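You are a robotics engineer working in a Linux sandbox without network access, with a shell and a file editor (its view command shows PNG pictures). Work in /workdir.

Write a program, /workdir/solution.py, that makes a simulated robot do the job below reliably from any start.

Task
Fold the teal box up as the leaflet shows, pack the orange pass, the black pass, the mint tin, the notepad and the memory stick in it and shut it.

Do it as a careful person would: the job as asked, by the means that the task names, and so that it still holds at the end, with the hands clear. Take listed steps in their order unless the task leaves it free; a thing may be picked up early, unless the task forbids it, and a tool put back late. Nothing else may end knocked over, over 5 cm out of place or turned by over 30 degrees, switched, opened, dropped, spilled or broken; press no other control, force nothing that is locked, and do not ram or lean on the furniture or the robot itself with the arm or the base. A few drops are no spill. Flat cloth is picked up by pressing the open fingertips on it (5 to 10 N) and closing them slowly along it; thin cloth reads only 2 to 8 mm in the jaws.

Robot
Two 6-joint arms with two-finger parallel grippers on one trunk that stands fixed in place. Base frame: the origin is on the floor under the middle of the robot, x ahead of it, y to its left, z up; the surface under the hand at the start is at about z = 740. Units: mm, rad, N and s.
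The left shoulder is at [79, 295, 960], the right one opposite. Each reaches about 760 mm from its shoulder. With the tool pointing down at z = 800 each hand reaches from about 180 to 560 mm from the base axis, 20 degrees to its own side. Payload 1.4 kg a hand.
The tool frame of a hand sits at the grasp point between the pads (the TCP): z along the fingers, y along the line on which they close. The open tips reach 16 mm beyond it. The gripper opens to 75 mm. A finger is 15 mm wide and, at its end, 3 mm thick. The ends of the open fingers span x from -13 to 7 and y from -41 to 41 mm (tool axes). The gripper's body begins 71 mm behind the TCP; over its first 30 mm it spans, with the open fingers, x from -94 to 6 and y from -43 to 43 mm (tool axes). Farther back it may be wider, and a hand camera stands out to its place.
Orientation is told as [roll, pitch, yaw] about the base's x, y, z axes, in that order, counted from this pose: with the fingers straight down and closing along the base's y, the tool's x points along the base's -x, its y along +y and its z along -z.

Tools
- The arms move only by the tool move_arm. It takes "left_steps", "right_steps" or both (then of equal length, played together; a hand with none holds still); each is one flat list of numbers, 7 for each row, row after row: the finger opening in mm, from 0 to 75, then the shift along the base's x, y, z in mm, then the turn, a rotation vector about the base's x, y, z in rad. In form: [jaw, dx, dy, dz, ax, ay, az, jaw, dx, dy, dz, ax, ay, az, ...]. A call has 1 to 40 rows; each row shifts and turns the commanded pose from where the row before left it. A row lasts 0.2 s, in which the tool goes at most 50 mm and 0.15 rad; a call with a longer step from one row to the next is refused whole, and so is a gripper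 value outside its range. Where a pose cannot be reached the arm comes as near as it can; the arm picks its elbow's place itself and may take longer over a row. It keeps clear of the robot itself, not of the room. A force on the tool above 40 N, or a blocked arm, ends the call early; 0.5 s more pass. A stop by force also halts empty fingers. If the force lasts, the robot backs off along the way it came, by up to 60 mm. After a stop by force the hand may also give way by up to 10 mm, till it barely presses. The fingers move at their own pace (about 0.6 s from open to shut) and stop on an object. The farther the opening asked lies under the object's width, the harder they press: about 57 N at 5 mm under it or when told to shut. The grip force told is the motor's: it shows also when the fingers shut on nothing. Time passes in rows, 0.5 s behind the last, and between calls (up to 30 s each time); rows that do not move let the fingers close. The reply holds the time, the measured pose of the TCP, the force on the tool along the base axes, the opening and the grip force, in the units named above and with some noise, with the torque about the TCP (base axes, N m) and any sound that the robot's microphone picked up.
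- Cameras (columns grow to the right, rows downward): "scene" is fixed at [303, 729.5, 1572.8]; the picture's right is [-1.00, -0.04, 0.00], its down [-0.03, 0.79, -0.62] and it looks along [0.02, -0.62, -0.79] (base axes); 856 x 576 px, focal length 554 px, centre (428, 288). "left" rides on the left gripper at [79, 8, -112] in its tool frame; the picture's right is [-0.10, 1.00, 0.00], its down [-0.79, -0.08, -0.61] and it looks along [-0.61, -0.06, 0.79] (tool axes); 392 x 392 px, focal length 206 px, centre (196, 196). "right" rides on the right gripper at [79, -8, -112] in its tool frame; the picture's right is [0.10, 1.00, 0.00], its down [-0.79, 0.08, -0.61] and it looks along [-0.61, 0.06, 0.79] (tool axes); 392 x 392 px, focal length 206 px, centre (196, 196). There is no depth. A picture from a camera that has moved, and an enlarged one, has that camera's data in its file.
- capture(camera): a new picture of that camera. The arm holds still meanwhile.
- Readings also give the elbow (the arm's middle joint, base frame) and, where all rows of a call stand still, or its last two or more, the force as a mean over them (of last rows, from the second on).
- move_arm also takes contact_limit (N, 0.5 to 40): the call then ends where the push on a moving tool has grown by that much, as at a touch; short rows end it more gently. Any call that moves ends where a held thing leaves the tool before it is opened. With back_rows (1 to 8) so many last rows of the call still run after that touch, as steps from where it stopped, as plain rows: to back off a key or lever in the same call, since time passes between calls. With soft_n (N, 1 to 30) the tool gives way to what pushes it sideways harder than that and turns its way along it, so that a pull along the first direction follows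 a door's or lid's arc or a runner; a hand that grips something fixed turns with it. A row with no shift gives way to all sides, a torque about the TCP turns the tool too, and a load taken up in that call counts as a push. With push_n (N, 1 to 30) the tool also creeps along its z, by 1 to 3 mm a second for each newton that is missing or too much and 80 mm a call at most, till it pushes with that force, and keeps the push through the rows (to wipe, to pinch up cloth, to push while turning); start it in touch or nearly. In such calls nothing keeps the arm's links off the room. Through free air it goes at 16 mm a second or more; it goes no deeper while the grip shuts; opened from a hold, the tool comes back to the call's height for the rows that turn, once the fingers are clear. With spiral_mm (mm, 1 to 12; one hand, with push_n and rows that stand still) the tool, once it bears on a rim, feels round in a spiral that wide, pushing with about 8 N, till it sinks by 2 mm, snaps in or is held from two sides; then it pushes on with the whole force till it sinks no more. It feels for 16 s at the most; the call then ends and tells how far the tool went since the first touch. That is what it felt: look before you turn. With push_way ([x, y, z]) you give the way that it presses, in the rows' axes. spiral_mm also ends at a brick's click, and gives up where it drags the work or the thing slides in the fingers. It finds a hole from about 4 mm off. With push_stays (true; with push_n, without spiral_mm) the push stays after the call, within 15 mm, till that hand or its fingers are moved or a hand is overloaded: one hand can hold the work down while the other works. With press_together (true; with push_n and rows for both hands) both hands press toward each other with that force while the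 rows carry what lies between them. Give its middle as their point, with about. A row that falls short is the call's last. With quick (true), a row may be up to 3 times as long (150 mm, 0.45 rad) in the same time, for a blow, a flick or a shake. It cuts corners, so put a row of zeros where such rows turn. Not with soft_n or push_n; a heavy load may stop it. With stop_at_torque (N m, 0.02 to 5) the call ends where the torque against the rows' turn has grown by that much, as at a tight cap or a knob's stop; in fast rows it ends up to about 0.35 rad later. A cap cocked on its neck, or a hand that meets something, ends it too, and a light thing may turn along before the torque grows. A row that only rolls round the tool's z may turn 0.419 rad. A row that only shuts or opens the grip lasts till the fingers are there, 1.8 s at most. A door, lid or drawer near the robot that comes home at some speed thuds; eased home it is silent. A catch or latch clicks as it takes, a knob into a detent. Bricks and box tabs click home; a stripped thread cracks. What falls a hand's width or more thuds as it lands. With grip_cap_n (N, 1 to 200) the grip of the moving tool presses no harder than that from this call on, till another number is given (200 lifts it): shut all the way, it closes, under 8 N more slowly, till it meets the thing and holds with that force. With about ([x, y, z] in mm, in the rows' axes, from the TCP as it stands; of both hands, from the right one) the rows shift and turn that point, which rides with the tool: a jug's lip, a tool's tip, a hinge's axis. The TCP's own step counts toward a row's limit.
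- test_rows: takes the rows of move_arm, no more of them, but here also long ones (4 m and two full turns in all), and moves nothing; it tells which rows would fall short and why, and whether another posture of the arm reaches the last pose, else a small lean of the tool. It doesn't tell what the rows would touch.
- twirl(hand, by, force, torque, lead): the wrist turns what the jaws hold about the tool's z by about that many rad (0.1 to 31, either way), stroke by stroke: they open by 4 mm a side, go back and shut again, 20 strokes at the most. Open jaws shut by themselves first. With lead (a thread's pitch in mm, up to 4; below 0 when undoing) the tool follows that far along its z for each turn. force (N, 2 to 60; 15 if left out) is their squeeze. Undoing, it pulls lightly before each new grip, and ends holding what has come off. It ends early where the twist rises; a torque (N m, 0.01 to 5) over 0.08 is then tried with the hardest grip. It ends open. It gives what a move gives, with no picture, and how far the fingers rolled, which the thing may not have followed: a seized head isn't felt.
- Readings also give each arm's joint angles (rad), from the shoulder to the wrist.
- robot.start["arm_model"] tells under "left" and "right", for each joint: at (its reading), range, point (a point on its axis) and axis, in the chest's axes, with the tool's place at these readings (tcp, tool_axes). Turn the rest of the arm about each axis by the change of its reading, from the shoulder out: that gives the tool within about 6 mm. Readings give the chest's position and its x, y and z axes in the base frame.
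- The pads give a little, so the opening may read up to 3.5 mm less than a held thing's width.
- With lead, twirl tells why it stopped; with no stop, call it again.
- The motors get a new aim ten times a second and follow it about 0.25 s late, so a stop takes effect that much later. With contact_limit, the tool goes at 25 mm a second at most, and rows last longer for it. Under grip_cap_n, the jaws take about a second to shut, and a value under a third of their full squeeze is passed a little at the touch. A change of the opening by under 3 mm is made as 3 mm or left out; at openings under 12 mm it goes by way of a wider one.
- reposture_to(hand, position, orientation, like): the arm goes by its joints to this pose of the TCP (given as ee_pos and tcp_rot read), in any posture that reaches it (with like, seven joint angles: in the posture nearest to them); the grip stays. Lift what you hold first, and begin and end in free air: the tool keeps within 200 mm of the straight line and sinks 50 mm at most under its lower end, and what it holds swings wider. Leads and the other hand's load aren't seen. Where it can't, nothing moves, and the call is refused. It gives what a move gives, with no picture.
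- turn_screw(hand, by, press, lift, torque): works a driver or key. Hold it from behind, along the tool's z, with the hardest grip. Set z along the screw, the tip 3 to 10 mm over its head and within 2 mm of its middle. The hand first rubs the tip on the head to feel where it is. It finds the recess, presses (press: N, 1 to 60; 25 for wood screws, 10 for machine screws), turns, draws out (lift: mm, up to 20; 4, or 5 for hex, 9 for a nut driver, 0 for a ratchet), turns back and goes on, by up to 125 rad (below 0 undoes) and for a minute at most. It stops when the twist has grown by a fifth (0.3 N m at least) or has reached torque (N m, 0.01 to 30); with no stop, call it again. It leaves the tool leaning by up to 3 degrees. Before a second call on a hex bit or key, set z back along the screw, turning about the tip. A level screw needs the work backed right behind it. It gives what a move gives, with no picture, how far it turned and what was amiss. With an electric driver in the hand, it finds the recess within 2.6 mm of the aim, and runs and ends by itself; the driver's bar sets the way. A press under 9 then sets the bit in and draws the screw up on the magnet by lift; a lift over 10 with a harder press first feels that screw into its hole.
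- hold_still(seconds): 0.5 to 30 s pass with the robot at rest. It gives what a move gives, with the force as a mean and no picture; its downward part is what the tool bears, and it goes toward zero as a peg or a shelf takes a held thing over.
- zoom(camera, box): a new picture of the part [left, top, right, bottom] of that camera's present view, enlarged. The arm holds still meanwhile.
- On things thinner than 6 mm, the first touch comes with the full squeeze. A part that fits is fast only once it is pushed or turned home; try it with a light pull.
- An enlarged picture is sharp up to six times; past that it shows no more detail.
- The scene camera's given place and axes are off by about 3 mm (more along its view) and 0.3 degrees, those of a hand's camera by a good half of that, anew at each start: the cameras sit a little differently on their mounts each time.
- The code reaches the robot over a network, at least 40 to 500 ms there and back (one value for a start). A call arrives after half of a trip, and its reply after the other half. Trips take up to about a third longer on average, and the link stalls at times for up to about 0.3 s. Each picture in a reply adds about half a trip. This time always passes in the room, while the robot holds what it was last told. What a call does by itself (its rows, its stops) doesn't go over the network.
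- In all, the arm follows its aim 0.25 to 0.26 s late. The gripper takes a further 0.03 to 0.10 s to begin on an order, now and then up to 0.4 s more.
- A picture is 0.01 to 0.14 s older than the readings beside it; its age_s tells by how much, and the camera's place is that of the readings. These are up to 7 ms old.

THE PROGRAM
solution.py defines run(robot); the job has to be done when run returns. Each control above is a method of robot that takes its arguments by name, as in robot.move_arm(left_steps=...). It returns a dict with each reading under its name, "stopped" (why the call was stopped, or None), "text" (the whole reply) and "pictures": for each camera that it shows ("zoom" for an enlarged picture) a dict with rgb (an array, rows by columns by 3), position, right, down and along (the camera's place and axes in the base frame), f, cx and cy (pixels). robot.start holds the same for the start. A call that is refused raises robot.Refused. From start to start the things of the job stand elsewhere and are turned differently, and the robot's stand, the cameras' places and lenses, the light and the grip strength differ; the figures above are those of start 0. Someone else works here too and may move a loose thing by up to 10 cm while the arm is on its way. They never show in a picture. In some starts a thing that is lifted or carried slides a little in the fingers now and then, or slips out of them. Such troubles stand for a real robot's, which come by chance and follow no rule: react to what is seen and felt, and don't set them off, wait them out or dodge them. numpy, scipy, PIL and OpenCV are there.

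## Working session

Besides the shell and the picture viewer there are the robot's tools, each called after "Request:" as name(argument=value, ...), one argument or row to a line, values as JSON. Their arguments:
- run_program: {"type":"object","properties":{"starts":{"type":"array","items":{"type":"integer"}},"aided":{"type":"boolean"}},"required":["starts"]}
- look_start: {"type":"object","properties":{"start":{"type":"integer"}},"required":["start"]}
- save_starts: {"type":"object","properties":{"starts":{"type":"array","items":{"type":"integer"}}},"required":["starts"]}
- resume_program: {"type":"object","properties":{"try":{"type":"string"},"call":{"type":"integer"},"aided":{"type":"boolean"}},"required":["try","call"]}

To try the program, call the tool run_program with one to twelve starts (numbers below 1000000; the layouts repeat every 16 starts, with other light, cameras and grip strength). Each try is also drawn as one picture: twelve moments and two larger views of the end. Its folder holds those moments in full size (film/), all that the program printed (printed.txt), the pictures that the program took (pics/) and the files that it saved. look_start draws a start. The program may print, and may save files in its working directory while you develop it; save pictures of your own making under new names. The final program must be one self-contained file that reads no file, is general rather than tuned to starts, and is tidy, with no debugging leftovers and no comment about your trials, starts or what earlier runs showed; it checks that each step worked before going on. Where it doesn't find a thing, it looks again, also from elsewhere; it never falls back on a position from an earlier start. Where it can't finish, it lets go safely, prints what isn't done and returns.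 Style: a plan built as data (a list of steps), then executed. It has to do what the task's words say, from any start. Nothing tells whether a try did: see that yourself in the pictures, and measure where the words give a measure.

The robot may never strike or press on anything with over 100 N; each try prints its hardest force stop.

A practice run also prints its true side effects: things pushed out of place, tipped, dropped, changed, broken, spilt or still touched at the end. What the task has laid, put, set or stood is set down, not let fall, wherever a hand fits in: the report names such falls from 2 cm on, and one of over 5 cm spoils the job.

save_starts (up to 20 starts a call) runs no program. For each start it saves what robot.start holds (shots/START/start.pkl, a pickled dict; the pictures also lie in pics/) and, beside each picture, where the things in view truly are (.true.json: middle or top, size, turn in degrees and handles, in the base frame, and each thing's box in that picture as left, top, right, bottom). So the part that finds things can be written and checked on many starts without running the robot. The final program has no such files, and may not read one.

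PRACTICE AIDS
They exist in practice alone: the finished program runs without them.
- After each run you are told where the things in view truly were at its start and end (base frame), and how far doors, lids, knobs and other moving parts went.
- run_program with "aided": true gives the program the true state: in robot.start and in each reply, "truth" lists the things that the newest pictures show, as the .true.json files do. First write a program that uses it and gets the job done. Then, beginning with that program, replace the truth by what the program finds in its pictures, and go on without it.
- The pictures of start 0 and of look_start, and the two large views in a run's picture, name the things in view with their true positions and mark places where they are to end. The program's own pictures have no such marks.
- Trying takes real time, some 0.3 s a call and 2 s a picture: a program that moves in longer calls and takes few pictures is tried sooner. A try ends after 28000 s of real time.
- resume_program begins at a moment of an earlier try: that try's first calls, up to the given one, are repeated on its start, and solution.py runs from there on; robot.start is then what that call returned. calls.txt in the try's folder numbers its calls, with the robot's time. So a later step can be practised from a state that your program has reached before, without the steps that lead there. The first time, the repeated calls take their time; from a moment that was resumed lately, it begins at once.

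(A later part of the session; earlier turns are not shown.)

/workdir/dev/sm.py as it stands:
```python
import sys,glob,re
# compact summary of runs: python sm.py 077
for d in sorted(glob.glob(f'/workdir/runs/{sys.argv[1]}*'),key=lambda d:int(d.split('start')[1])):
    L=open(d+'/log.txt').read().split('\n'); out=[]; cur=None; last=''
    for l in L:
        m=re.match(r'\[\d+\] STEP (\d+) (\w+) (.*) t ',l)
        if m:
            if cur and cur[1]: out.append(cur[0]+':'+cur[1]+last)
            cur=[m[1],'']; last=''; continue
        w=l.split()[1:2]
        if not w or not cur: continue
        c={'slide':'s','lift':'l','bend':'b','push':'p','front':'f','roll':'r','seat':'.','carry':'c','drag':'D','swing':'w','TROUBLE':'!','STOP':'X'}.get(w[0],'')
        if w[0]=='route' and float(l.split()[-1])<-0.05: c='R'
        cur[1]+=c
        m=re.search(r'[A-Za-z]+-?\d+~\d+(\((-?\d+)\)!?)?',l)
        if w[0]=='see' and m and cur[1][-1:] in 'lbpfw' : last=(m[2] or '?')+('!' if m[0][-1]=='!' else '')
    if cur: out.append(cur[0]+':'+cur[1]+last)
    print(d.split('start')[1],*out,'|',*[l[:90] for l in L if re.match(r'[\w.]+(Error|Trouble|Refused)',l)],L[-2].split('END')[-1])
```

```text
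truly, at the start (base frame, mm): teal box middle [522.0, -85.0, 741.0], turned 32.0 degrees; orange pass middle [418.0, -334.0, 748.0], turned 51.0 degrees; teal box inside top [521.0, -84.0, 743.0], turned 32.0 degrees; black pass middle [631.0, -383.0, 748.0], turned 0.0 degrees; mint tin middle [536.0, 287.0, 749.0], turned -44.0 degrees; notepad middle [651.0, 494.0, 749.0], turned -43.0 degrees; memory stick middle [446.0, 491.0, 749.0], turned 15.0 degrees; green lanyard head middle [450.0, -739.0, 795.0], turned -90.0 degrees; teal box left front ear middle [470.0, -255.0, 741.0], turned to -0.0 degrees (shut 90.0, open 0.0); long lanyard rest middle [441.0, -815.0, 765.0], turned -90.0 degrees; teal box left side middle [408.0, -155.0, 741.0], turned to 0.0 degrees (shut 90.0, open 0.0); teal box lid flap middle [344.0, 204.0, 741.0], turned to 0.0 degrees (shut 90.0, open 0.0); teal box inner wall middle [615.0, -236.0, 741.0], turned to -0.0 degrees (shut 90.0, open 0.0); teal box wall top middle [599.0, -211.0, 741.0], turned to -0.0 degrees (shut 90.0, open 0.0); teal box front wall middle [584.0, -186.0, 741.0], turned to -0.0 degrees (shut 90.0, open 0.0)
truly, at the end (base frame, mm): teal box middle [429.0, -152.0, 742.0], turned 7.0 degrees; orange pass middle [281.0, -104.0, 8.0], turned 127.0 degrees; teal box inside top [429.0, -150.0, 743.0], turned 7.0 degrees; black pass middle [519.0, -440.0, 748.0], turned -7.0 degrees; mint tin middle [536.0, 287.0, 749.0], turned -44.0 degrees; notepad middle [512.0, 409.0, 749.0], turned -47.0 degrees; memory stick middle [446.0, 491.0, 749.0], turned 15.0 degrees; green lanyard head middle [450.0, -739.0, 795.0], turned -90.0 degrees; pass sleeve middle [350.0, -811.0, 784.0], turned -90.0 degrees;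 teal box inner wall middle [451.0, -328.0, 742.0], turned to 0.0 degrees (shut 90.0, open 0.0); long lanyard rest middle [441.0, -815.0, 765.0], turned -90.0 degrees; teal box wall top middle [447.0, -299.0, 742.0], turned to 0.0 degrees (shut 90.0, open 0.0); teal box left front ear middle [311.0, -285.0, 742.0], turned to 0.1 degrees (shut 90.0, open 0.0); teal box front wall middle [444.0, -269.0, 742.0], turned to 0.0 degrees (shut 90.0, open 0.0); pass sleeve middle [350.0, -883.0, 784.0], turned -90.0 degrees; teal box right front ear middle [576.0, -253.0, 742.0], turned to 0.0 degrees (shut 90.0, open 0.0)
truly, parts that move: teal box left front ear turns from 90 (shut) to 0 (open) degrees: -0 at the start, -0 to 0.1 on the way, 0.1 at the end; teal box left side turns from 90 (shut) to 0 (open) degrees: 0 at the start, 0 to 0 on the way, 0 at the end; teal box lid flap turns from 90 (shut) to 0 (open) degrees: 0 at the start, 0 to 0 on the way, 0 at the end; teal box inner wall turns from 90 (shut) to 0 (open) degrees: -0 at the start, -0 to -0 on the way, 0 at the end; teal box wall top turns from 90 (shut) to 0 (open) degrees: -0 at the start, -0 to -0 on the way, 0 at the end; teal box front wall turns from 90 (shut) to 0 (open) degrees: -0 at the start, -0 to -0 on the way, 0 at the end; teal box right lid wing turns from 90 (shut) to 0 (open) degrees: 0 at the start, 0 to 0.1 on the way, 0.1 at the end; teal box lid turns from 90 (shut) to 0 (open) degrees: -0 at the start, -0 to -0 on the way, 0 at the end
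EXC

start 39: the program ran to its end; ended at 1800 s after 835 calls; force stops 3, the hardest at 82 N; side effects: none; picture: runs/082_start39/film.png
truly, at the start (base frame, mm): teal box middle [475.0, -81.0, 741.0], turned -1.0 degrees; orange pass middle [337.0, -441.0, 748.0], turned 43.0 degrees; teal box inside top [475.0, -80.0, 743.0], turned -1.0 degrees; black pass middle [495.0, -419.0, 748.0], turned 125.0 degrees; mint tin middle [306.0, 386.0, 749.0], turned -19.0 degrees; notepad middle [485.0, 536.0, 749.0], turned 55.0 degrees; memory stick middle [650.0, 455.0, 749.0], turned 15.0 degrees; teal box left front ear middle [340.0, -196.0, 741.0], turned to -0.0 degrees (shut 90.0, open 0.0); teal box inner wall middle [472.0, -259.0, 741.0], turned to -0.0 degrees (shut 90.0, open 0.0); green lanyard head middle [350.0, -739.0, 795.0], turned -90.0 degrees; teal box wall top middle [472.0, -229.0, 741.0], turned to -0.0 degrees (shut 90.0, open 0.0); teal box lid flap middle [482.0, 258.0, 741.0], turned to 0.0 degrees (shut 90.0, open 0.0); teal box front wall middle [473.0, -200.0, 741.0], turned to -0.0 degrees (shut 90.0, open 0.0); pass sleeve middle [250.0, -811.0, 784.0], turned -90.0 degrees; teal box left side middle [342.0, -79.0, 741.0], turned to 0.0 degrees (shut 90.0, open 0.0); teal box left lid wing middle [357.0, 156.0, 741.0], turned to 0.0 degrees (shut 90.0, open 0.0)
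truly, at the end (base frame, mm): teal box inside top [383.0, -40.0, 743.0], turned -1.0 degrees; green lanyard head middle [350.0, -739.0, 795.0], turned -90.0 degrees; pass sleeve middle [250.0, -811.0, 784.0], turned -90.0 degrees; teal box wall top middle [382.0, -130.0, 795.0], turned to 90.0 degrees (shut 90.0, open 0.0); long lanyard rest middle [341.0, -815.0, 765.0], turned -90.0 degrees; teal box front wall middle [382.0, -133.0, 768.0], turned to 89.5 degrees (shut 90.0, open 0.0); teal box inner wall middle [382.0, -126.0, 768.0], turned to 89.2 degrees (shut 90.0, open 0.0); teal box lid flap middle [382.0, -122.0, 767.0], turned to 85.8 degrees (shut 90.0, open 0.0)
truly, parts that move: teal box left front ear turns from 90 (shut) to 0 (open) degrees: -0 at the start, -73.6 to 138.7 on the way, 89.6 at the end; teal box inner wall turns from 90 (shut) to 0 (open) degrees: -0 at the start, -0.1 to 111.6 on the way, 89.2 at the end; teal box wall top turns from 90 (shut) to 0 (open) degrees: -0 at the start, -0 to 96.7 on the way, 90 at the end; teal box lid flap turns from 90 (shut) to 0 (open) degrees: 0 at the start, 0 to 132.7 on the way, 85.8 at the end; teal box front wall turns from 90 (shut) to 0 (open) degrees: -0 at the start, -0.1 to 90.5 on the way, 89.5 at the end; teal box left side turns from 90 (shut) to 0 (open) degrees: 0 at the start, 0 to 159.6 on the way, 91.4 at the end; teal box left lid wing turns from 90 (shut) to 0 (open) degrees: 0 at the start, 0 to 152.4 on the way, 90.6 at the end; teal box back wall turns from 90 (shut) to 0 (open) degrees: -0 at the start, -0.1 to 90.5 on the way, 88.1 at the end

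start 40: the program ran to its end; ended at 1759 s after 797 calls; force stops 1, the hardest at 40 N; side effects: none; picture: runs/082_start40/film.png
truly, at the start (base frame, mm): teal box middle [386.0, -141.0, 741.0], turned -8.0 degrees; orange pass middle [384.0, -517.0, 748.0], turned -167.0 degrees; teal box inside top [386.0, -140.0, 743.0], turned -8.0 degrees; black pass middle [596.0, -453.0, 748.0], turned 81.0 degrees; mint tin middle [267.0, 304.0, 749.0], turned 138.0 degrees; notepad middle [480.0, 345.0, 749.0], turned -95.0 degrees; memory stick middle [617.0, 251.0, 749.0], turned -170.0 degrees; teal box left lid wing middle [297.0, 108.0, 741.0], turned to 0.0 degrees (shut 90.0, open 0.0); teal box lid middle [418.0, 88.0, 741.0], turned to 0.0 degrees (shut 90.0, open 0.0); teal box left back ear middle [271.0, -6.0, 741.0], turned to 0.0 degrees (shut 90.0, open 0.0); teal box lid flap middle [434.0, 195.0, 741.0], turned to 0.0 degrees (shut 90.0, open 0.0); teal box back wall middle [402.0, -24.0, 741.0], turned to -0.0 degrees (shut 90.0, open 0.0); teal box right lid wing middle [540.0, 74.0, 741.0], turned to 0.0 degrees (shut 90.0, open 0.0); green lanyard head middle [300.0, -839.0, 795.0], turned -90.0 degrees; teal box left side middle [254.0, -122.0, 741.0], turned to 0.0 degrees (shut 90.0, open 0.0); teal box inner wall middle [360.0, -317.0, 741.0], turned to -0.0 degrees (shut 90.0, open 0.0)
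truly, at the end (base frame, mm): teal box middle [406.0, -69.0, 741.0], turned 9.0 degrees; teal box inside top [406.0, -68.0, 743.0], turned 9.0 degrees; teal box wall top middle [421.0, -157.0, 795.0], turned to 90.3 degrees (shut 90.0, open 0.0); teal box front wall middle [421.0, -160.0, 768.0], turned to 89.5 degrees (shut 90.0, open 0.0); teal box inner wall middle [420.0, -153.0, 768.0], turned to 88.9 degrees (shut 90.0, open 0.0); teal box lid flap middle [419.0, -149.0, 769.0], turned to 86.4 degrees (shut 90.0, open 0.0); green lanyard head middle [300.0, -839.0, 795.0], turned -90.0 degrees; teal box left side middle [301.0, -87.0, 768.0], turned to 90.5 degrees (shut 90.0, open 0.0); teal box left lid wing middle [305.0, -82.0, 772.0], turned to 89.6 degrees (shut 90.0, open 0.0)
truly, parts that move: teal box left lid wing turns from 90 (shut) to 0 (open) degrees: 0 at the start, 0 to 151.8 on the way, 89.6 at the end; teal box lid turns from 90 (shut) to 0 (open) degrees: 0 at the start, -5.2 to 93.5 on the way, 93.4 at the end; teal box left back ear turns from 90 (shut) to 0 (open) degrees: 0 at the start, -75.1 to 153.7 on the way, 91 at the end; teal box lid flap turns from 90 (shut) to 0 (open) degrees: 0 at the start, 0 to 133.1 on the way, 86.4 at the end; teal box back wall turns from 90 (shut) to 0 (open) degrees: -0 at the start, -0.1 to 90.5 on the way, 90.5 at the end; teal box right lid wing turns from 90 (shut) to 0 (open) degrees: 0 at the start, 0 to 155.5 on the way, 92.4 at the end; teal box left side turns from 90 (shut) to 0 (open) degrees: 0 at the start, 0 to 159.9 on the way, 90.5 at the end; teal box inner wall turns from 90 (shut) to 0 (open) degrees: -0 at the start, -0.1 to 110.1 on the way, 88.9 at the end

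start 41: the program ran to its end; ended at 869 s after 496 calls; force stops 0; side effects: none; picture: runs/082_start41/film.png
truly, at the start (base frame, mm): teal box middle [445.0, -4.0, 741.0], turned -12.0 degrees; orange pass middle [350.0, -358.0, 748.0], turned -114.0 degrees; teal box inside top [445.0, -2.0, 743.0], turned -12.0 degrees; black pass middle [497.0, -427.0, 748.0], turned 24.0 degrees; mint tin middle [320.0, 384.0, 749.0], turned 46.0 degrees; notepad middle [396.0, 506.0, 749.0], turned 95.0 degrees; memory stick middle [506.0, 429.0, 749.0], turned 133.0 degrees; teal box left lid wing middle [373.0, 251.0, 741.0], turned to 0.0 degrees (shut 90.0, open 0.0); teal box left back ear middle [338.0, 138.0, 741.0], turned to 0.0 degrees (shut 90.0, open 0.0); teal box lid middle [492.0, 222.0, 741.0], turned to 0.0 degrees (shut 90.0, open 0.0); green lanyard head middle [350.0, -739.0, 795.0], turned -90.0 degrees; teal box back wall middle [469.0, 112.0, 741.0], turned to -0.0 degrees (shut 90.0, open 0.0); teal box left side middle [314.0, 23.0, 741.0], turned to 0.0 degrees (shut 90.0, open 0.0); teal box lid flap middle [514.0, 328.0, 741.0], turned to 0.0 degrees (shut 90.0, open 0.0); teal box inner wall middle [408.0, -178.0, 741.0], turned to -0.0 degrees (shut 90.0, open 0.0); teal box right lid wing middle [613.0, 200.0, 741.0], turned to 0.0 degrees (shut 90.0, open 0.0)
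truly, at the end (base frame, mm): teal box middle [358.0, -47.0, 742.0], turned -2.0 degrees; orange pass middle [350.0, -358.0, 748.0], turned -114.0 degrees; teal box inside top [359.0, -45.0, 743.0], turned -2.0 degrees; black pass middle [497.0, -427.0, 748.0], turned 24.0 degrees; mint tin middle [320.0, 384.0, 749.0], turned 46.0 degrees; notepad middle [396.0, 506.0, 749.0], turned 95.0 degrees; memory stick middle [506.0, 429.0, 749.0], turned 133.0 degrees; teal box inner wall middle [353.0, -224.0, 748.0], turned to 2.0 degrees (shut 90.0, open 0.0); teal box wall top middle [354.0, -195.0, 742.0], turned to 9.8 degrees (shut 90.0, open 0.0); teal box front wall middle [355.0, -165.0, 742.0], turned to -0.0 degrees (shut 90.0, open 0.0); teal box left front ear middle [276.0, -136.0, 770.0], turned to 83.1 degrees (shut 90.0, open 0.0); teal box right front ear middle [436.0, -134.0, 771.0], turned to 95.8 degrees (shut 90.0, open 0.0); teal box left side middle [250.0, -44.0, 768.0], turned to 85.6 degrees (shut 90.0, open 0.0); teal box right side middle [467.0, -50.0, 768.0], turned to 84.8 degrees (shut 90.0, open 0.0); teal box left back ear middle [282.0, 41.0, 770.0], turned to 93.9 degrees (shut 90.0, open 0.0); teal box right back ear middle [441.0, 34.0, 771.0], turned to 99.7 degrees (shut 90.0, open 0.0)
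truly, parts that move: teal box left lid wing turns from 90 (shut) to 0 (open) degrees: 0 at the start, 0 to 0 on the way, 0 at the end; teal box left back ear turns from 90 (shut) to 0 (open) degrees: 0 at the start, -78 to 159 on the way, 93.9 at the end; teal box lid turns from 90 (shut) to 0 (open) degrees: 0 at the start, 0 to 0 on the way, 0 at the end; teal box back wall turns from 90 (shut) to 0 (open) degrees: -0 at the start, -0 to 0.2 on the way, -0 at the end; teal box left side turns from 90 (shut) to 0 (open) degrees: 0 at the start, 0 to 160.8 on the way, 85.6 at the end; teal box lid flap turns from 90 (shut) to 0 (open) degrees: 0 at the start, 0 to 0 on the way, 0 at the end; teal box inner wall turns from 90 (shut) to 0 (open) degrees: -0 at the start, -1.3 to 13.6 on the way, 2 at the end; teal box right lid wing turns from 90 (shut) to 0 (open) degrees: 0 at the start, 0 to 0.1 on the way, 0.1 at the end
EXC

start 42: the program ran to its end; ended at 1800 s after 796 calls; force stops 0; side effects: none; picture: runs/082_start42/film.png
truly, at the start (base frame, mm): teal box middle [425.0, 141.0, 741.0], turned 143.0 degrees; orange pass middle [414.0, -241.0, 748.0], turned -172.0 degrees; teal box inside top [424.0, 139.0, 743.0], turned 143.0 degrees; black pass middle [616.0, -221.0, 748.0], turned -101.0 degrees; mint tin middle [332.0, 510.0, 749.0], turned -69.0 degrees; notepad middle [540.0, 431.0, 749.0], turned -12.0 degrees; memory stick middle [427.0, 521.0, 749.0], turned 106.0 degrees; teal box lid middle [285.0, -43.0, 741.0], turned to -0.0 degrees (shut 90.0, open 0.0); teal box right side middle [319.0, 222.0, 741.0], turned to 0.0 degrees (shut 90.0, open 0.0); teal box lid flap middle [219.0, -129.0, 741.0], turned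 to 0.0 degrees (shut 90.0, open 0.0); teal box right lid wing middle [185.0, 29.0, 741.0], turned to 0.0 degrees (shut 90.0, open 0.0); teal box right front ear middle [391.0, 315.0, 741.0], turned to 0.0 degrees (shut 90.0, open 0.0); teal box back wall middle [354.0, 47.0, 741.0], turned to -0.0 degrees (shut 90.0, open 0.0); teal box left lid wing middle [381.0, -120.0, 741.0], turned to 0.0 degrees (shut 90.0, open 0.0); teal box right back ear middle [248.0, 128.0, 741.0], turned to 0.0 degrees (shut 90.0, open 0.0); teal box left back ear middle [460.0, -33.0, 741.0], turned to 0.0 degrees (shut 90.0, open 0.0)
truly, at the end (base frame, mm): teal box middle [342.0, 114.0, 741.0], turned -166.0 degrees; green lanyard head middle [350.0, -689.0, 795.0], turned -90.0 degrees; teal box wall top middle [321.0, 200.0, 795.0], turned to 89.9 degrees (shut 90.0, open 0.0); teal box front wall middle [320.0, 203.0, 768.0], turned to 89.5 degrees (shut 90.0, open 0.0); pass sleeve middle [250.0, -761.0, 784.0], turned -90.0 degrees; teal box lid flap middle [323.0, 192.0, 767.0], turned to 85.8 degrees (shut 90.0, open 0.0); long lanyard rest middle [341.0, -765.0, 765.0], turned -90.0 degrees; teal box lid middle [344.0, 107.0, 792.0], turned to 94.0 degrees (shut 90.0, open 0.0); teal box left side middle [446.0, 139.0, 768.0], turned to 90.3 degrees (shut 90.0, open 0.0); teal box left lid wing middle [442.0, 134.0, 771.0], turned to 91.6 degrees (shut 90.0, open 0.0); teal box right side middle [239.0, 89.0, 768.0], turned to 90.3 degrees (shut 90.0, open 0.0); teal box right lid wing middle [244.0, 86.0, 771.0], turned to 90.7 degrees (shut 90.0, open 0.0)
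truly, parts that move: teal box lid turns from 90 (shut) to 0 (open) degrees: -0 at the start, -1.6 to 94.1 on the way, 94 at the end; teal box right side turns from 90 (shut) to 0 (open) degrees: 0 at the start, 0 to 159.5 on the way, 90.3 at the end; teal box lid flap turns from 90 (shut) to 0 (open) degrees: 0 at the start, 0 to 133.2 on the way, 85.8 at the end; teal box right lid wing turns from 90 (shut) to 0 (open) degrees: 0 at the start, 0 to 153.9 on the way, 90.7 at the end; teal box right front ear turns from 90 (shut) to 0 (open) degrees: 0 at the start, -72.1 to 139.7 on the way, 89.6 at the end; teal box back wall turns from 90 (shut) to 0 (open) degrees: -0 at the start, -0.1 to 86.8 on the way, 86.8 at the end; teal box left lid wing turns from 90 (shut) to 0 (open) degrees: 0 at the start, 0 to 153.9 on the way, 91.6 at the end; teal box right back ear turns from 90 (shut) to 0 (open) degrees: 0 at the start, -74 to 153.1 on the way, 90.7 at the end

start 43: the program ran to its end; ended at 1440 s after 747 calls; force stops 1, the hardest at 50 N; side effects: none; picture: runs/082_start43/film.png
truly, at the start (base frame, mm): teal box middle [326.0, -21.0, 741.0], turned 3.0 degrees; orange pass middle [248.0, -390.0, 748.0], turned -22.0 degrees; teal box inside top [326.0, -19.0, 743.0], turned 3.0 degrees; black pass middle [375.0, -315.0, 748.0], turned -23.0 degrees; mint tin middle [506.0, 480.0, 749.0], turned 124.0 degrees; notepad middle [488.0, 349.0, 749.0], turned 118.0 degrees; memory stick middle [324.0, 481.0, 749.0], turned 124.0 degrees; teal box left side middle [193.0, -26.0, 741.0], turned to 0.0 degrees (shut 90.0, open 0.0); teal box front wall middle [331.0, -139.0, 741.0], turned to -0.0 degrees (shut 90.0,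 open 0.0); teal box left front ear middle [198.0, -144.0, 741.0], turned to -0.0 degrees (shut 90.0, open 0.0); teal box back wall middle [321.0, 98.0, 741.0], turned to -0.0 degrees (shut 90.0, open 0.0); teal box wall top middle [332.0, -169.0, 741.0], turned to -0.0 degrees (shut 90.0, open 0.0); teal box left back ear middle [188.0, 91.0, 741.0], turned to 0.0 degrees (shut 90.0, open 0.0); teal box inner wall middle [334.0, -198.0, 741.0], turned to -0.0 degrees (shut 90.0, open 0.0); teal box right side middle [459.0, -15.0, 741.0], turned to 0.0 degrees (shut 90.0, open 0.0); teal box right front ear middle [464.0, -132.0, 741.0], turned to -0.0 degrees (shut 90.0, open 0.0)
truly, at the end (base frame, mm): green lanyard head middle [250.0, -689.0, 795.0], turned -90.0 degrees; pass sleeve middle [150.0, -761.0, 784.0], turned -90.0 degrees; long lanyard rest middle [241.0, -765.0, 765.0], turned -90.0 degrees; pass sleeve middle [150.0, -833.0, 784.0], turned -90.0 degrees; teal box wall top middle [401.0, -116.0, 795.0], turned to 88.4 degrees (shut 90.0, open 0.0); teal box front wall middle [401.0, -119.0, 768.0], turned to 89.5 degrees (shut 90.0, open 0.0)
truly, parts that move: teal box left side turns from 90 (shut) to 0 (open) degrees: 0 at the start, 0 to 159.8 on the way, 90.2 at the end; teal box front wall turns from 90 (shut) to 0 (open) degrees: -0 at the start, -0.1 to 90.5 on the way, 89.5 at the end; teal box left front ear turns from 90 (shut) to 0 (open) degrees: -0 at the start, -73.4 to 139.5 on the way, 89.6 at the end; teal box back wall turns from 90 (shut) to 0 (open) degrees: -0 at the start, -0.2 to 88.1 on the way, 88 at the end; teal box wall top turns from 90 (shut) to 0 (open) degrees: -0 at the start, -0 to 95.6 on the way, 88.4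 at the end; teal box left back ear turns from 90 (shut) to 0 (open) degrees: 0 at the start, -74.8 to 157.9 on the way, 92.1 at the end; teal box inner wall turns from 90 (shut) to 0 (open) degrees: -0 at the start, -0.2 to 112.6 on the way, 90.8 at the end; teal box right side turns from 90 (shut) to 0 (open) degrees: 0 at the start, 0 to 151.1 on the way, 90.1 at the end

start 44: the program ran to its end; ended at 550 s after 265 calls; force stops 0; side effects: none; picture: runs/082_start44/film.png
truly, at the start (base frame, mm): teal box middle [425.0, -112.0, 741.0], turned -9.0 degrees; orange pass middle [271.0, -417.0, 748.0], turned 86.0 degrees; teal box inside top [425.0, -110.0, 743.0], turned -9.0 degrees; black pass middle [406.0, -477.0, 748.0], turned 1.0 degrees; mint tin middle [298.0, 270.0, 749.0], turned -152.0 degrees; notepad middle [304.0, 451.0, 749.0], turned 174.0 degrees; memory stick middle [446.0, 350.0, 749.0], turned 137.0 degrees; teal box front wall middle [407.0, -229.0, 741.0], turned to -0.0 degrees (shut 90.0, open 0.0); teal box wall top middle [402.0, -258.0, 741.0], turned to -0.0 degrees (shut 90.0, open 0.0); teal box inner wall middle [398.0, -287.0, 741.0], turned to -0.0 degrees (shut 90.0, open 0.0); teal box left front ear middle [275.0, -208.0, 741.0], turned to -0.0 degrees (shut 90.0, open 0.0); teal box left side middle [293.0, -92.0, 741.0], turned to 0.0 degrees (shut 90.0, open 0.0); teal box right front ear middle [538.0, -248.0, 741.0], turned to -0.0 degrees (shut 90.0, open 0.0); teal box right side middle [556.0, -132.0, 741.0], turned to 0.0 degrees (shut 90.0, open 0.0); teal box back wall middle [443.0, 5.0, 741.0], turned to -0.0 degrees (shut 90.0, open 0.0); teal box left back ear middle [311.0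, 24.0, 741.0], turned to 0.0 degrees (shut 90.0, open 0.0)
truly, at the end (base frame, mm): teal box middle [419.0, -114.0, 742.0], turned -18.0 degrees; orange pass middle [271.0, -417.0, 748.0], turned 86.0 degrees; teal box inside top [420.0, -112.0, 743.0], turned -18.0 degrees; black pass middle [406.0, -477.0, 748.0], turned 1.0 degrees; mint tin middle [298.0, 270.0, 749.0], turned -152.0 degrees; notepad middle [304.0, 451.0, 749.0], turned 174.0 degrees; memory stick middle [446.0, 350.0, 749.0], turned 137.0 degrees; teal box right front ear middle [501.0, -257.0, 770.0], turned to -41.0 degrees (shut 90.0, open 0.0); teal box right side middle [518.0, -147.0, 768.0], turned to 95.1 degrees (shut 90.0, open 0.0); teal box front wall middle [382.0, -226.0, 742.0], turned to 0.0 degrees (shut 90.0, open 0.0); teal box wall top middle [372.0, -254.0, 742.0], turned to -0.0 degrees (shut 90.0, open 0.0); teal box left front ear middle [315.0, -175.0, 770.0], turned to 83.4 degrees (shut 90.0, open 0.0); teal box inner wall middle [363.0, -282.0, 742.0], turned to -0.0 degrees (shut 90.0, open 0.0); teal box left side middle [316.0, -79.0, 768.0], turned to 85.9 degrees (shut 90.0, open 0.0); teal box right back ear middle [572.0, -49.0, 770.0], turned to -43.3 degrees (shut 90.0, open 0.0); teal box left back ear middle [371.0, -7.0, 770.0], turned to 94.6 degrees (shut 90.0, open 0.0)
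truly, parts that move: teal box front wall turns from 90 (shut) to 0 (open) degrees: -0 at the start, -0 to 0.1 on the way, 0 at the end; teal box wall top turns from 90 (shut) to 0 (open) degrees: -0 at the start, -0 to -0 on the way, -0 at the end; teal box inner wall turns from 90 (shut) to 0 (open) degrees: -0 at the start, -0 to -0 on the way, -0 at the end; teal box left front ear turns from 90 (shut) to 0 (open) degrees: -0 at the start, -75.3 to 140.3 on the way, 83.4 at the end; teal box left side turns from 90 (shut) to 0 (open) degrees: 0 at the start, 0 to 159.9 on the way, 85.9 at the end; teal box right front ear turns from 90 (shut) to 0 (open) degrees: -0 at the start, -73 to -0 on the way, -41 at the end; teal box right side turns from 90 (shut) to 0 (open) degrees: 0 at the start, 0 to 160.2 on the way, 95.1 at the end; teal box back wall turns from 90 (shut) to 0 (open) degrees: -0 at the start, -0 to 0.1 on the way, -0 at the end
EXC

start 45: the program ran to its end; ended at 1625 s after 780 calls; force stops 1, the hardest at 40 N; side effects: none; picture: runs/082_start45/film.png
truly, at the start (base frame, mm): teal box middle [382.0, -137.0, 741.0], turned 31.0 degrees; orange pass middle [371.0, -456.0, 748.0], turned -34.0 degrees; teal box inside top [381.0, -136.0, 743.0], turned 31.0 degrees; black pass middle [572.0, -341.0, 748.0], turned 129.0 degrees; mint tin middle [492.0, 338.0, 749.0], turned -11.0 degrees; notepad middle [458.0, 226.0, 749.0], turned -91.0 degrees; memory stick middle [537.0, 448.0, 749.0], turned -5.0 degrees; teal box right lid wing middle [368.0, 128.0, 741.0], turned to 0.0 degrees (shut 90.0, open 0.0); teal box lid middle [264.0, 62.0, 741.0], turned to -0.0 degrees (shut 90.0, open 0.0); teal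 box lid flap middle [208.0, 155.0, 741.0], turned to 0.0 degrees (shut 90.0, open 0.0); teal box left side middle [268.0, -205.0, 741.0], turned to 0.0 degrees (shut 90.0, open 0.0); teal box left back ear middle [208.0, -104.0, 741.0], turned to 0.0 degrees (shut 90.0, open 0.0); teal box right back ear middle [436.0, 32.0, 741.0], turned to 0.0 degrees (shut 90.0, open 0.0); teal box back wall middle [322.0, -35.0, 741.0], turned to -0.0 degrees (shut 90.0, open 0.0); teal box left front ear middle [328.0, -306.0, 741.0], turned to -0.0 degrees (shut 90.0, open 0.0); teal box left lid wing middle [157.0, 2.0, 741.0], turned to 0.0 degrees (shut 90.0, open 0.0)
truly, at the end (base frame, mm): teal box inside top [381.0, -63.0, 743.0], turned 0.0 degrees; green lanyard head middle [300.0, -789.0, 795.0], turned -90.0 degrees; teal box wall top middle [382.0, -153.0, 794.0], turned to 90.8 degrees (shut 90.0, open 0.0); teal box front wall middle [382.0, -157.0, 768.0], turned to 89.5 degrees (shut 90.0, open 0.0); teal box inner wall middle [382.0, -150.0, 768.0], turned to 88.4 degrees (shut 90.0, open 0.0); teal box lid flap middle [382.0, -145.0, 771.0], turned to 87.2 degrees (shut 90.0, open 0.0)
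truly, parts that move: teal box right lid wing turns from 90 (shut) to 0 (open) degrees: 0 at the start, -0.1 to 155.6 on the way, 92.5 at the end; teal box lid turns from 90 (shut) to 0 (open) degrees: -0 at the start, -1.8 to 93 on the way, 92.6 at the end; teal box lid flap turns from 90 (shut) to 0 (open) degrees: 0 at the start, 0 to 132 on the way, 87.2 at the end; teal box left side turns from 90 (shut) to 0 (open) degrees: 0 at the start, 0 to 160.3 on the way, 90.5 at the end; teal box left back ear turns from 90 (shut) to 0 (open) degrees: 0 at the start, -76.4 to 155.8 on the way, 91.7 at the end; teal box right back ear turns from 90 (shut) to 0 (open) degrees: 0 at the start, -75.6 to 170 on the way, 91.9 at the end; teal box back wall turns from 90 (shut) to 0 (open) degrees: -0 at the start, -3.5 to 90.5 on the way, 87.8 at the end; teal box left front ear turns from 90 (shut) to 0 (open) degrees: -0 at the start, -72.7 to 138.4 on the way, 89.6 at the end

start 47: the program ran to its end; ended at 1538 s after 692 calls; force stops 0; side effects: none; picture: runs/082_start47/film.png
truly, at the start (base frame, mm): teal box middle [404.0, -71.0, 741.0], turned -7.0 degrees; orange pass middle [318.0, -452.0, 748.0], turned -157.0 degrees; teal box inside top [404.0, -69.0, 743.0], turned -7.0 degrees; black pass middle [483.0, -365.0, 748.0], turned -114.0 degrees; mint tin middle [320.0, 340.0, 749.0], turned 106.0 degrees; notepad middle [356.0, 465.0, 749.0], turned 93.0 degrees; memory stick middle [400.0, 377.0, 749.0], turned -58.0 degrees; teal box left lid wing middle [312.0, 178.0, 741.0], turned to 0.0 degrees (shut 90.0, open 0.0); teal box left back ear middle [287.0, 63.0, 741.0], turned to 0.0 degrees (shut 90.0, open 0.0);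 teal box lid middle [433.0, 159.0, 741.0], turned to 0.0 degrees (shut 90.0, open 0.0); teal box back wall middle [419.0, 47.0, 741.0], turned to -0.0 degrees (shut 90.0, open 0.0); teal box inner wall middle [381.0, -247.0, 741.0], turned to -0.0 degrees (shut 90.0, open 0.0); teal box lid flap middle [448.0, 266.0, 741.0], turned to 0.0 degrees (shut 90.0, open 0.0); teal box left side middle [271.0, -53.0, 741.0], turned to 0.0 degrees (shut 90.0, open 0.0); teal box wall top middle [384.0, -218.0, 741.0], turned to -0.0 degrees (shut 90.0, open 0.0); teal box right lid wing middle [556.0, 146.0, 741.0], turned to 0.0 degrees (shut 90.0, open 0.0)
truly, at the end (base frame, mm): teal box middle [391.0, -73.0, 741.0], turned 9.0 degrees; green lanyard head middle [300.0, -789.0, 795.0], turned -90.0 degrees; teal box left front ear middle [329.0, -173.0, 768.0], turned to 89.6 degrees (shut 90.0, open 0.0); teal box wall top middle [405.0, -161.0, 795.0], turned to 89.4 degrees (shut 90.0, open 0.0); teal box front wall middle [406.0, -164.0, 768.0], turned to 89.5 degrees (shut 90.0, open 0.0); teal box inner wall middle [404.0, -157.0, 769.0], turned to 89.8 degrees (shut 90.0, open 0.0); teal box lid flap middle [404.0, -153.0, 768.0], turned to 86.2 degrees (shut 90.0, open 0.0); teal box left side middle [286.0, -90.0, 768.0], turned to 90.2 degrees (shut 90.0, open 0.0); teal box left lid wing middle [290.0, -85.0, 771.0], turned to 90.5 degrees (shut 90.0, open 0.0)
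truly, parts that move: teal box left lid wing turns from 90 (shut) to 0 (open) degrees: 0 at the start, 0 to 154.5 on the way, 90.5 at the end; teal box left back ear turns from 90 (shut) to 0 (open) degrees: 0 at the start, -72.8 to 156.2 on the way, 91.3 at the end; teal box lid turns from 90 (shut) to 0 (open) degrees: 0 at the start, -3.2 to 93.9 on the way, 93.6 at the end; teal box back wall turns from 90 (shut) to 0 (open) degrees: -0 at the start, -0.1 to 87.9 on the way, 87.9 at the end; teal box inner wall turns from 90 (shut) to 0 (open) degrees: -0 at the start, -0.9 to 110.4 on the way, 89.8 at the end; teal box lid flap turns from 90 (shut) to 0 (open) degrees: 0 at the start, 0 to 135.9 on the way, 86.2 at the end; teal box left side turns from 90 (shut) to 0 (open) degrees: 0 at the start, 0 to 159.2 on the way, 90.2 at the end; teal box wall top turns from 90 (shut) to 0 (open) degrees: -0 at the start, -0 to 102.8 on the way, 89.4 at the end
```

```bash
cd /workdir/dev; python sm.py 082
```

```text
32 5:ll53 6:p-42 7:slll60 8:p-42 9:p-22 10:sp94 11:sp-22 12:p102 13:sllX!X!X!X!X!X!X!X!X!X!5 | solmod.Trouble: the wall top doesn't stay as it should  cpu 67 clock None
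34 4:c 5:sll52 6:p-44 7:slll57 8:p-44 9:p-21 10:p94 11:ssp-24 12:p101 13:ssllX!X!X!X!X!X!X!X!X!X!7 | solmod.Trouble: the wall top doesn't stay as it should  cpu 80 clock None
35 1:c 4:c 5:lll58 6:p-40 7:slll61 8:p-43 9:sp-19 10:sp95 11:sp-23 12:p100 13:lllll50 14:f40 15:sr... 16:lllb93 17:ssllllb90 18:lllb76 19:s 20:c 21:c 22:c 23:c!X | solmod.Trouble: the notepad can't be found  cpu 97 clock None
36 1:c 3:c 5:ss!!!!!!!!!!!! | solmod.Trouble: the right side doesn't stay as it should  cpu 96 clock None
39 4:c 5:slll60 6:p-42 7:sslll58 8:p-42 9:sp-19 10:p92 11:sp-21 12:p101 13:lllll65 14:f45 15:r...X!rrX!r..X! 16:lllb95 17:sslllllb91 18:lllb78 19:s 20:c 21:c 22:c 23:c 24:c 30:w? |  cpu 114 clock 1799.6
40 1:c!c!c 4:c 5:lll60 6:p-44 7:sll55 8:p-43 9:sp-21 10:p92 11:ssp-20 12:p99 13:llll51 14:sf45 15:sr.. 16:llllb93 17:slllb90 18:lllb79 19:sX!XX!X! 20:c 21:c!c!c 22:c 23:c 24:c 30:w? |  cpu 112 clock 1758.5
41 5:sllllll56 6:p-43 7:slll54 8:p-44 9:p-24 10:p95 11:sp-23 12:p100 13:slllX!X!X!X!X!X!X!X!X!7 | solmod.Trouble: the wall top doesn't stay as it should  cpu 71 clock None
42 1:c 5:llll57 6:p-41 7:cslll57 8:sp-43 9:sp-22 10:sp100 11:sp-22 12:p91 13:sllllll50 14:f45 15:r.. 16:sllllb92 17:slllb92 18:lllb79 19:ss 20:c 21:c 22:c 23:c 24:c 30:w? |  cpu 122 clock 1800.2
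43 5:lll60 6:p-24 7:slll57 8:sp-42 9:c!sp-24 10:p94 11:sp-17 12:p100 13:slllX!lX!ll54 14:f41 15:r..X! 16:lllb95 17:slllb88 18:lllb80 20:c 21:c 22:c 23:c 24:c 30:w182 |  cpu 102 clock 1439.6
44 5:slll60 6:p-41 7:sll56 8:p-43 9:p-23 10:p95 11:!!!! | solmod.Trouble: the right front ear doesn't stay as it should  cpu 58 clock None
45 5:slll53 6:p-43 7:sllX!34 8:p-41 9:cssp-23 10:sp93 11:sp-22 12:p102 13:slllll50 14:f43 15:r.. 16:lllb93 17:slslllb90 18:lllb78 19:s 20:c 21:c 22:c 23:c 24:c 26:c 30:w180 |  cpu 114 clock 1624.7
47 5:slll60 6:p-42 7:cslll58 8:p-41 9:sp-20 10:p93 11:sp-22 12:p99 13:sllllll58 14:f44 15:r.. 16:llb94 17:sllb92 18:llb81 19:s 20:c 21:c 22:c 23:c 24:c 30:w182! |  cpu 104 clock 1537.5
```

```bash
cd /workdir/runs; grep -h -B2 "STOP" 082_start32/log.txt | head -12 | cut -c1-260; echo; for s in 34 41 43 45 40 35; do echo == $s; grep -m2 "STOP" 082_start$s/log.txt | cut -c1-260; done; echo; for s in 36 44 40 43 35; do echo == $s; grep -B3 -m2 "TROUBLE" 082_start$s/log.txt | cut -c1-200; done
```

```text
[303]  settle [0.96] r(90, 20, -13) 
[309]   stand 2.6 70 69.3 11.3 [ 2. -0. -2.] [-3.1, -1.2, 25.8]
[310] STOP None ["right row 2 (row 2: the arm would meet the robot's body; short by 7.0 mm and 0.035 rad)"]
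--
[318]  settle [0.96] r(90, 20, -13) 
[326]   stand 2.0 70 69.5 10.7 [ 2. -0. -2.] [-4.1, -1.9, 25.9]
[327] STOP None ["right row 2 (row 2: the arm would meet the robot's body; short by 6.0 mm and 0.017 rad)"]
--
[335]  settle [0.96] r(90, 20, -13) 
[343]   stand 2.1 70 69.1 13.5 [ 1. -0. -2.] [-1.6, -2.6, 26.6]
[344] STOP None ["right row 2 (row 2: the arm would meet the robot's body; short by 7.0 mm and 0.035 rad)"]
--

== 34
[345] STOP None ["right row 1 (row 1: the arm would meet the robot's body; short by 5.0 mm and 0.017 rad)"]
[362] STOP None ["right row 1 (row 1: the arm would meet the robot's body; short by 6.0 mm and 0.035 rad)"]
== 41
[358] STOP None ["right row 2 (row 2: the arm would meet the robot's body; short by 5.0 mm and 0.035 rad)"]
[374] STOP None ["right row 2 (row 2: the arm would meet the robot's body; short by 6.0 mm and 0.035 rad)"]
== 43
[360] STOP None ["right row 2 (row 2: the arm would meet the robot's body; short by 8.0 mm and 0.052 rad)"]
[393] STOP None ["right row 2 (row 2: the arm would meet the robot's body; short by 8.0 mm and 0.035 rad)"]
== 45
[176] STOP stopped in row 7 (right hand): the force on the tool passed its limit at 40 N (the readings are from after the stop); the commanded pose is now the measured one []
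== 40
[625] STOP None ['left  row 20 (row 20: the arm would meet the other arm; short by 3.0 mm and 0.0 rad)']
[626] STOP stopped in row 2 (right hand): the force on the tool passed its limit at 40 N (the readings are from after the stop); the commanded pose is now the measured one []
== 35
[687] STOP None ["left  row 1 (row 1: the arm can't take that pose from this posture; short by 0.0 mm and 0.07 rad)"]

== 36
[92]  slide 1.0 l(0, 200, 0, 0, 0) r(0, -45, 0, 0, 0)
[104]  see lrs 250/263 432,-150,7 e0,1,0 l-1,-1,0 r1,1,0
[104]  settle [-0.27, 0.78] r(-90, 12, 40) [ 415. -150.    0.]
[137] TROUBLE the orange pass can't be found
[146]  see lrs 253/260 432,-150,7 e0,0,0 l0,0,0 r0,0,0 Rs25~1
[146]  settle [-0.26, 0.78] r(-90, 12, 40) [ 415. -150.    0.]
[179] TROUBLE the orange pass can't be found
== 44
[223]  see lrs 290/396 423,-117,-18 e1,0,0 l0,0,0 r-1,0,0 Lb95~1(95)
[223] STEP 11 Push right front ear t 472 cpu 38
[223]  settle [-1.0, -1.0] 
[223] TROUBLE the arms have no room
--
[235] route 0.19
[238]  see lrsrl 412/658 424,-116,-18 e1,0,0 l0,1,0 r-1,0,1 r0,0,0 l-2,-2,0 Rb-46~1(-43) Rf72~9(-41)!
[238]  settle [-1.0, -1.0] 
[238] TROUBLE the arms have no room
== 40
[52]  carry black pass right 58 lean 36.0 [ 520. -507.   73.]
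[54]   spot bla r 0.9 587,-453,81 e-1,1 z748
[56]   grip 67.6 [ 0. -2.  2.]
[56] TROUBLE the black pass isn't gripped as meant
--
[66]  carry black pass right 58 lean 36.0 [ 520. -507.   73.]
[69]   spot bla r 0.9 589,-452,82 e0,1 z748
[71]   grip 67.6 [ 2. -0.  3.]
[71] TROUBLE the black pass isn't gripped as meant
== 43
[197]   spot not l 0.96 503,383,-63 e-7,-12 z749
[197]  carry notepad left 38 lean 0.0 [395. 548. -37.]
[200]   spot not l 0.95 517,401,-62 e2,-2 z749
[200] TROUBLE the notepad has moved
--
[351]  settle [0.95] r(90, 20, -13) 
[359]   stand 6.7 70 67.5 10.3 [ 2.  0. -2.] [-2.9, -2.4, 26.0]
[360] STOP None ["right row 2 (row 2: the arm would meet the robot's body; short by 8.0 mm and 0.052 rad)"]
[360] TROUBLE an arm was stopped (out of reach)
== 35
[682]   spot not l 0.92 375,340,-22 e0,-2 z749
[682]  carry notepad left 51 lean 12.0 [434. -30. 171.]
[686]   grip 58.7 [-14.  -5. -12.]
[686] TROUBLE the notepad isn't gripped as meant
```

```bash
cd /workdir/runs; sed -n '1,45p' 082_start36/log.txt | cut -c1-170
```

```text
[48]   spot ora s 0.79 419,-334,52 e0,-1 z748
[48]   spot bla s 0.9 631,-383,-2 e-1,-1 z748
[48]   spot min s 0.86 540,288,-45 e1,0 z749
[48]   spot not s 0.84 653,493,-40 e-1,-2 z749
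[48]   spot mem s 0.82 447,493,-165 e-2,0 z749
[48] survey edge 364 lea[790. -78.  12.] ora[ 419. -334.   52.] bla[ 631. -383.   -2.] min[540. 288. -45.] not[653. 493. -40.] mem[ 447.  493. -165.]
[48] STEP 0 Fetch orange pass t 70 cpu 9
[48] STEP 1 Fetch black pass t 70 cpu 9
[50]   spot bla r 0.91 635,-382,2 e3,0 z748
[50]  carry black pass right 21 lean 36.0 [ 520. -443.   -8.]
[52]   spot bla r 0.91 636,-383,-1 e4,-1 z748
[54]   grip 20.2 [-3.  1. -5.]
[60]   spot bla r 0.92 522,-437,-7 e2,1 z748
[62]   spot bla r 0.94 522,-438,-8 e2,0 z748
[62] STEP 2 Fetch mint tin t 96 cpu 10
[62] STEP 3 Fetch notepad t 96 cpu 10
[64]   spot not l 0.93 663,493,-42 e9,-2 z749
[64]  carry notepad left 51 lean 48.0 [520. 413. -46.]
[67]   spot not l 0.95 659,495,-41 e5,0 z749
[69]   grip 50.9 [ 0. -1.  3.]
[75]   spot not l 0.95 518,413,-47 e4,3 z749
[77]   spot not l 0.93 519,410,-48 e5,-1 z749
[77] STEP 4 Fetch memory stick t 125 cpu 11
[77] STEP 5 Fold right side t 125 cpu 11
[77]  settle [-1.0, -1.0] [ 395. -150.  -10.]
[79]   spot ora r 0.81 421,-333,52 e2,-1 z748
[79]  slide 0.96 l(0, 200, 0, 0, 0) r(0, -45, 0, 18, 0)
[90]  see lrs 257/291 464,-143,11 e0,0,0 l0,-1,0 r0,0,0
[90]  settle [-1.0, -1.0] [ 415. -150.    0.]
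[92]   spot ora r 0.81 381,-349,88 e1,1 z748
[92]  slide 1.0 l(0, 200, 0, 0, 0) r(0, -45, 0, 0, 0)
[104]  see lrs 250/263 432,-150,7 e0,1,0 l-1,-1,0 r1,1,0
[104]  settle [-0.27, 0.78] r(-90, 12, 40) [ 415. -150.    0.]
[137] TROUBLE the orange pass can't be found
[146]  see lrs 253/260 432,-150,7 e0,0,0 l0,0,0 r0,0,0 Rs25~1
[146]  settle [-0.26, 0.78] r(-90, 12, 40) [ 415. -150.    0.]
[179] TROUBLE the orange pass can't be found
[188]  see lrs 253/260 432,-150,7 e0,0,0 l0,0,0 r0,0,0 Rs25~1
[188]  settle [-0.26, 0.78] r(-90, 12, 40) [ 395. -150.  -10.]
[221] TROUBLE the orange pass can't be found
[230]  see lrs 253/260 432,-150,7 e0,0,0 l0,0,0 r0,0,0 Rs25~1
[230]  settle [-0.26, 0.78] r(-90, 12, 40) [395. -90.   0.]
[263] TROUBLE the orange pass can't be found
[272]  see lrs 253/260 431,-150,7 e0,0,0 l0,0,0 r0,0,0 Rs25~1
[272]  settle [-0.26, 0.78] r(-90, 12, 40) [395. -90.   0.]
```

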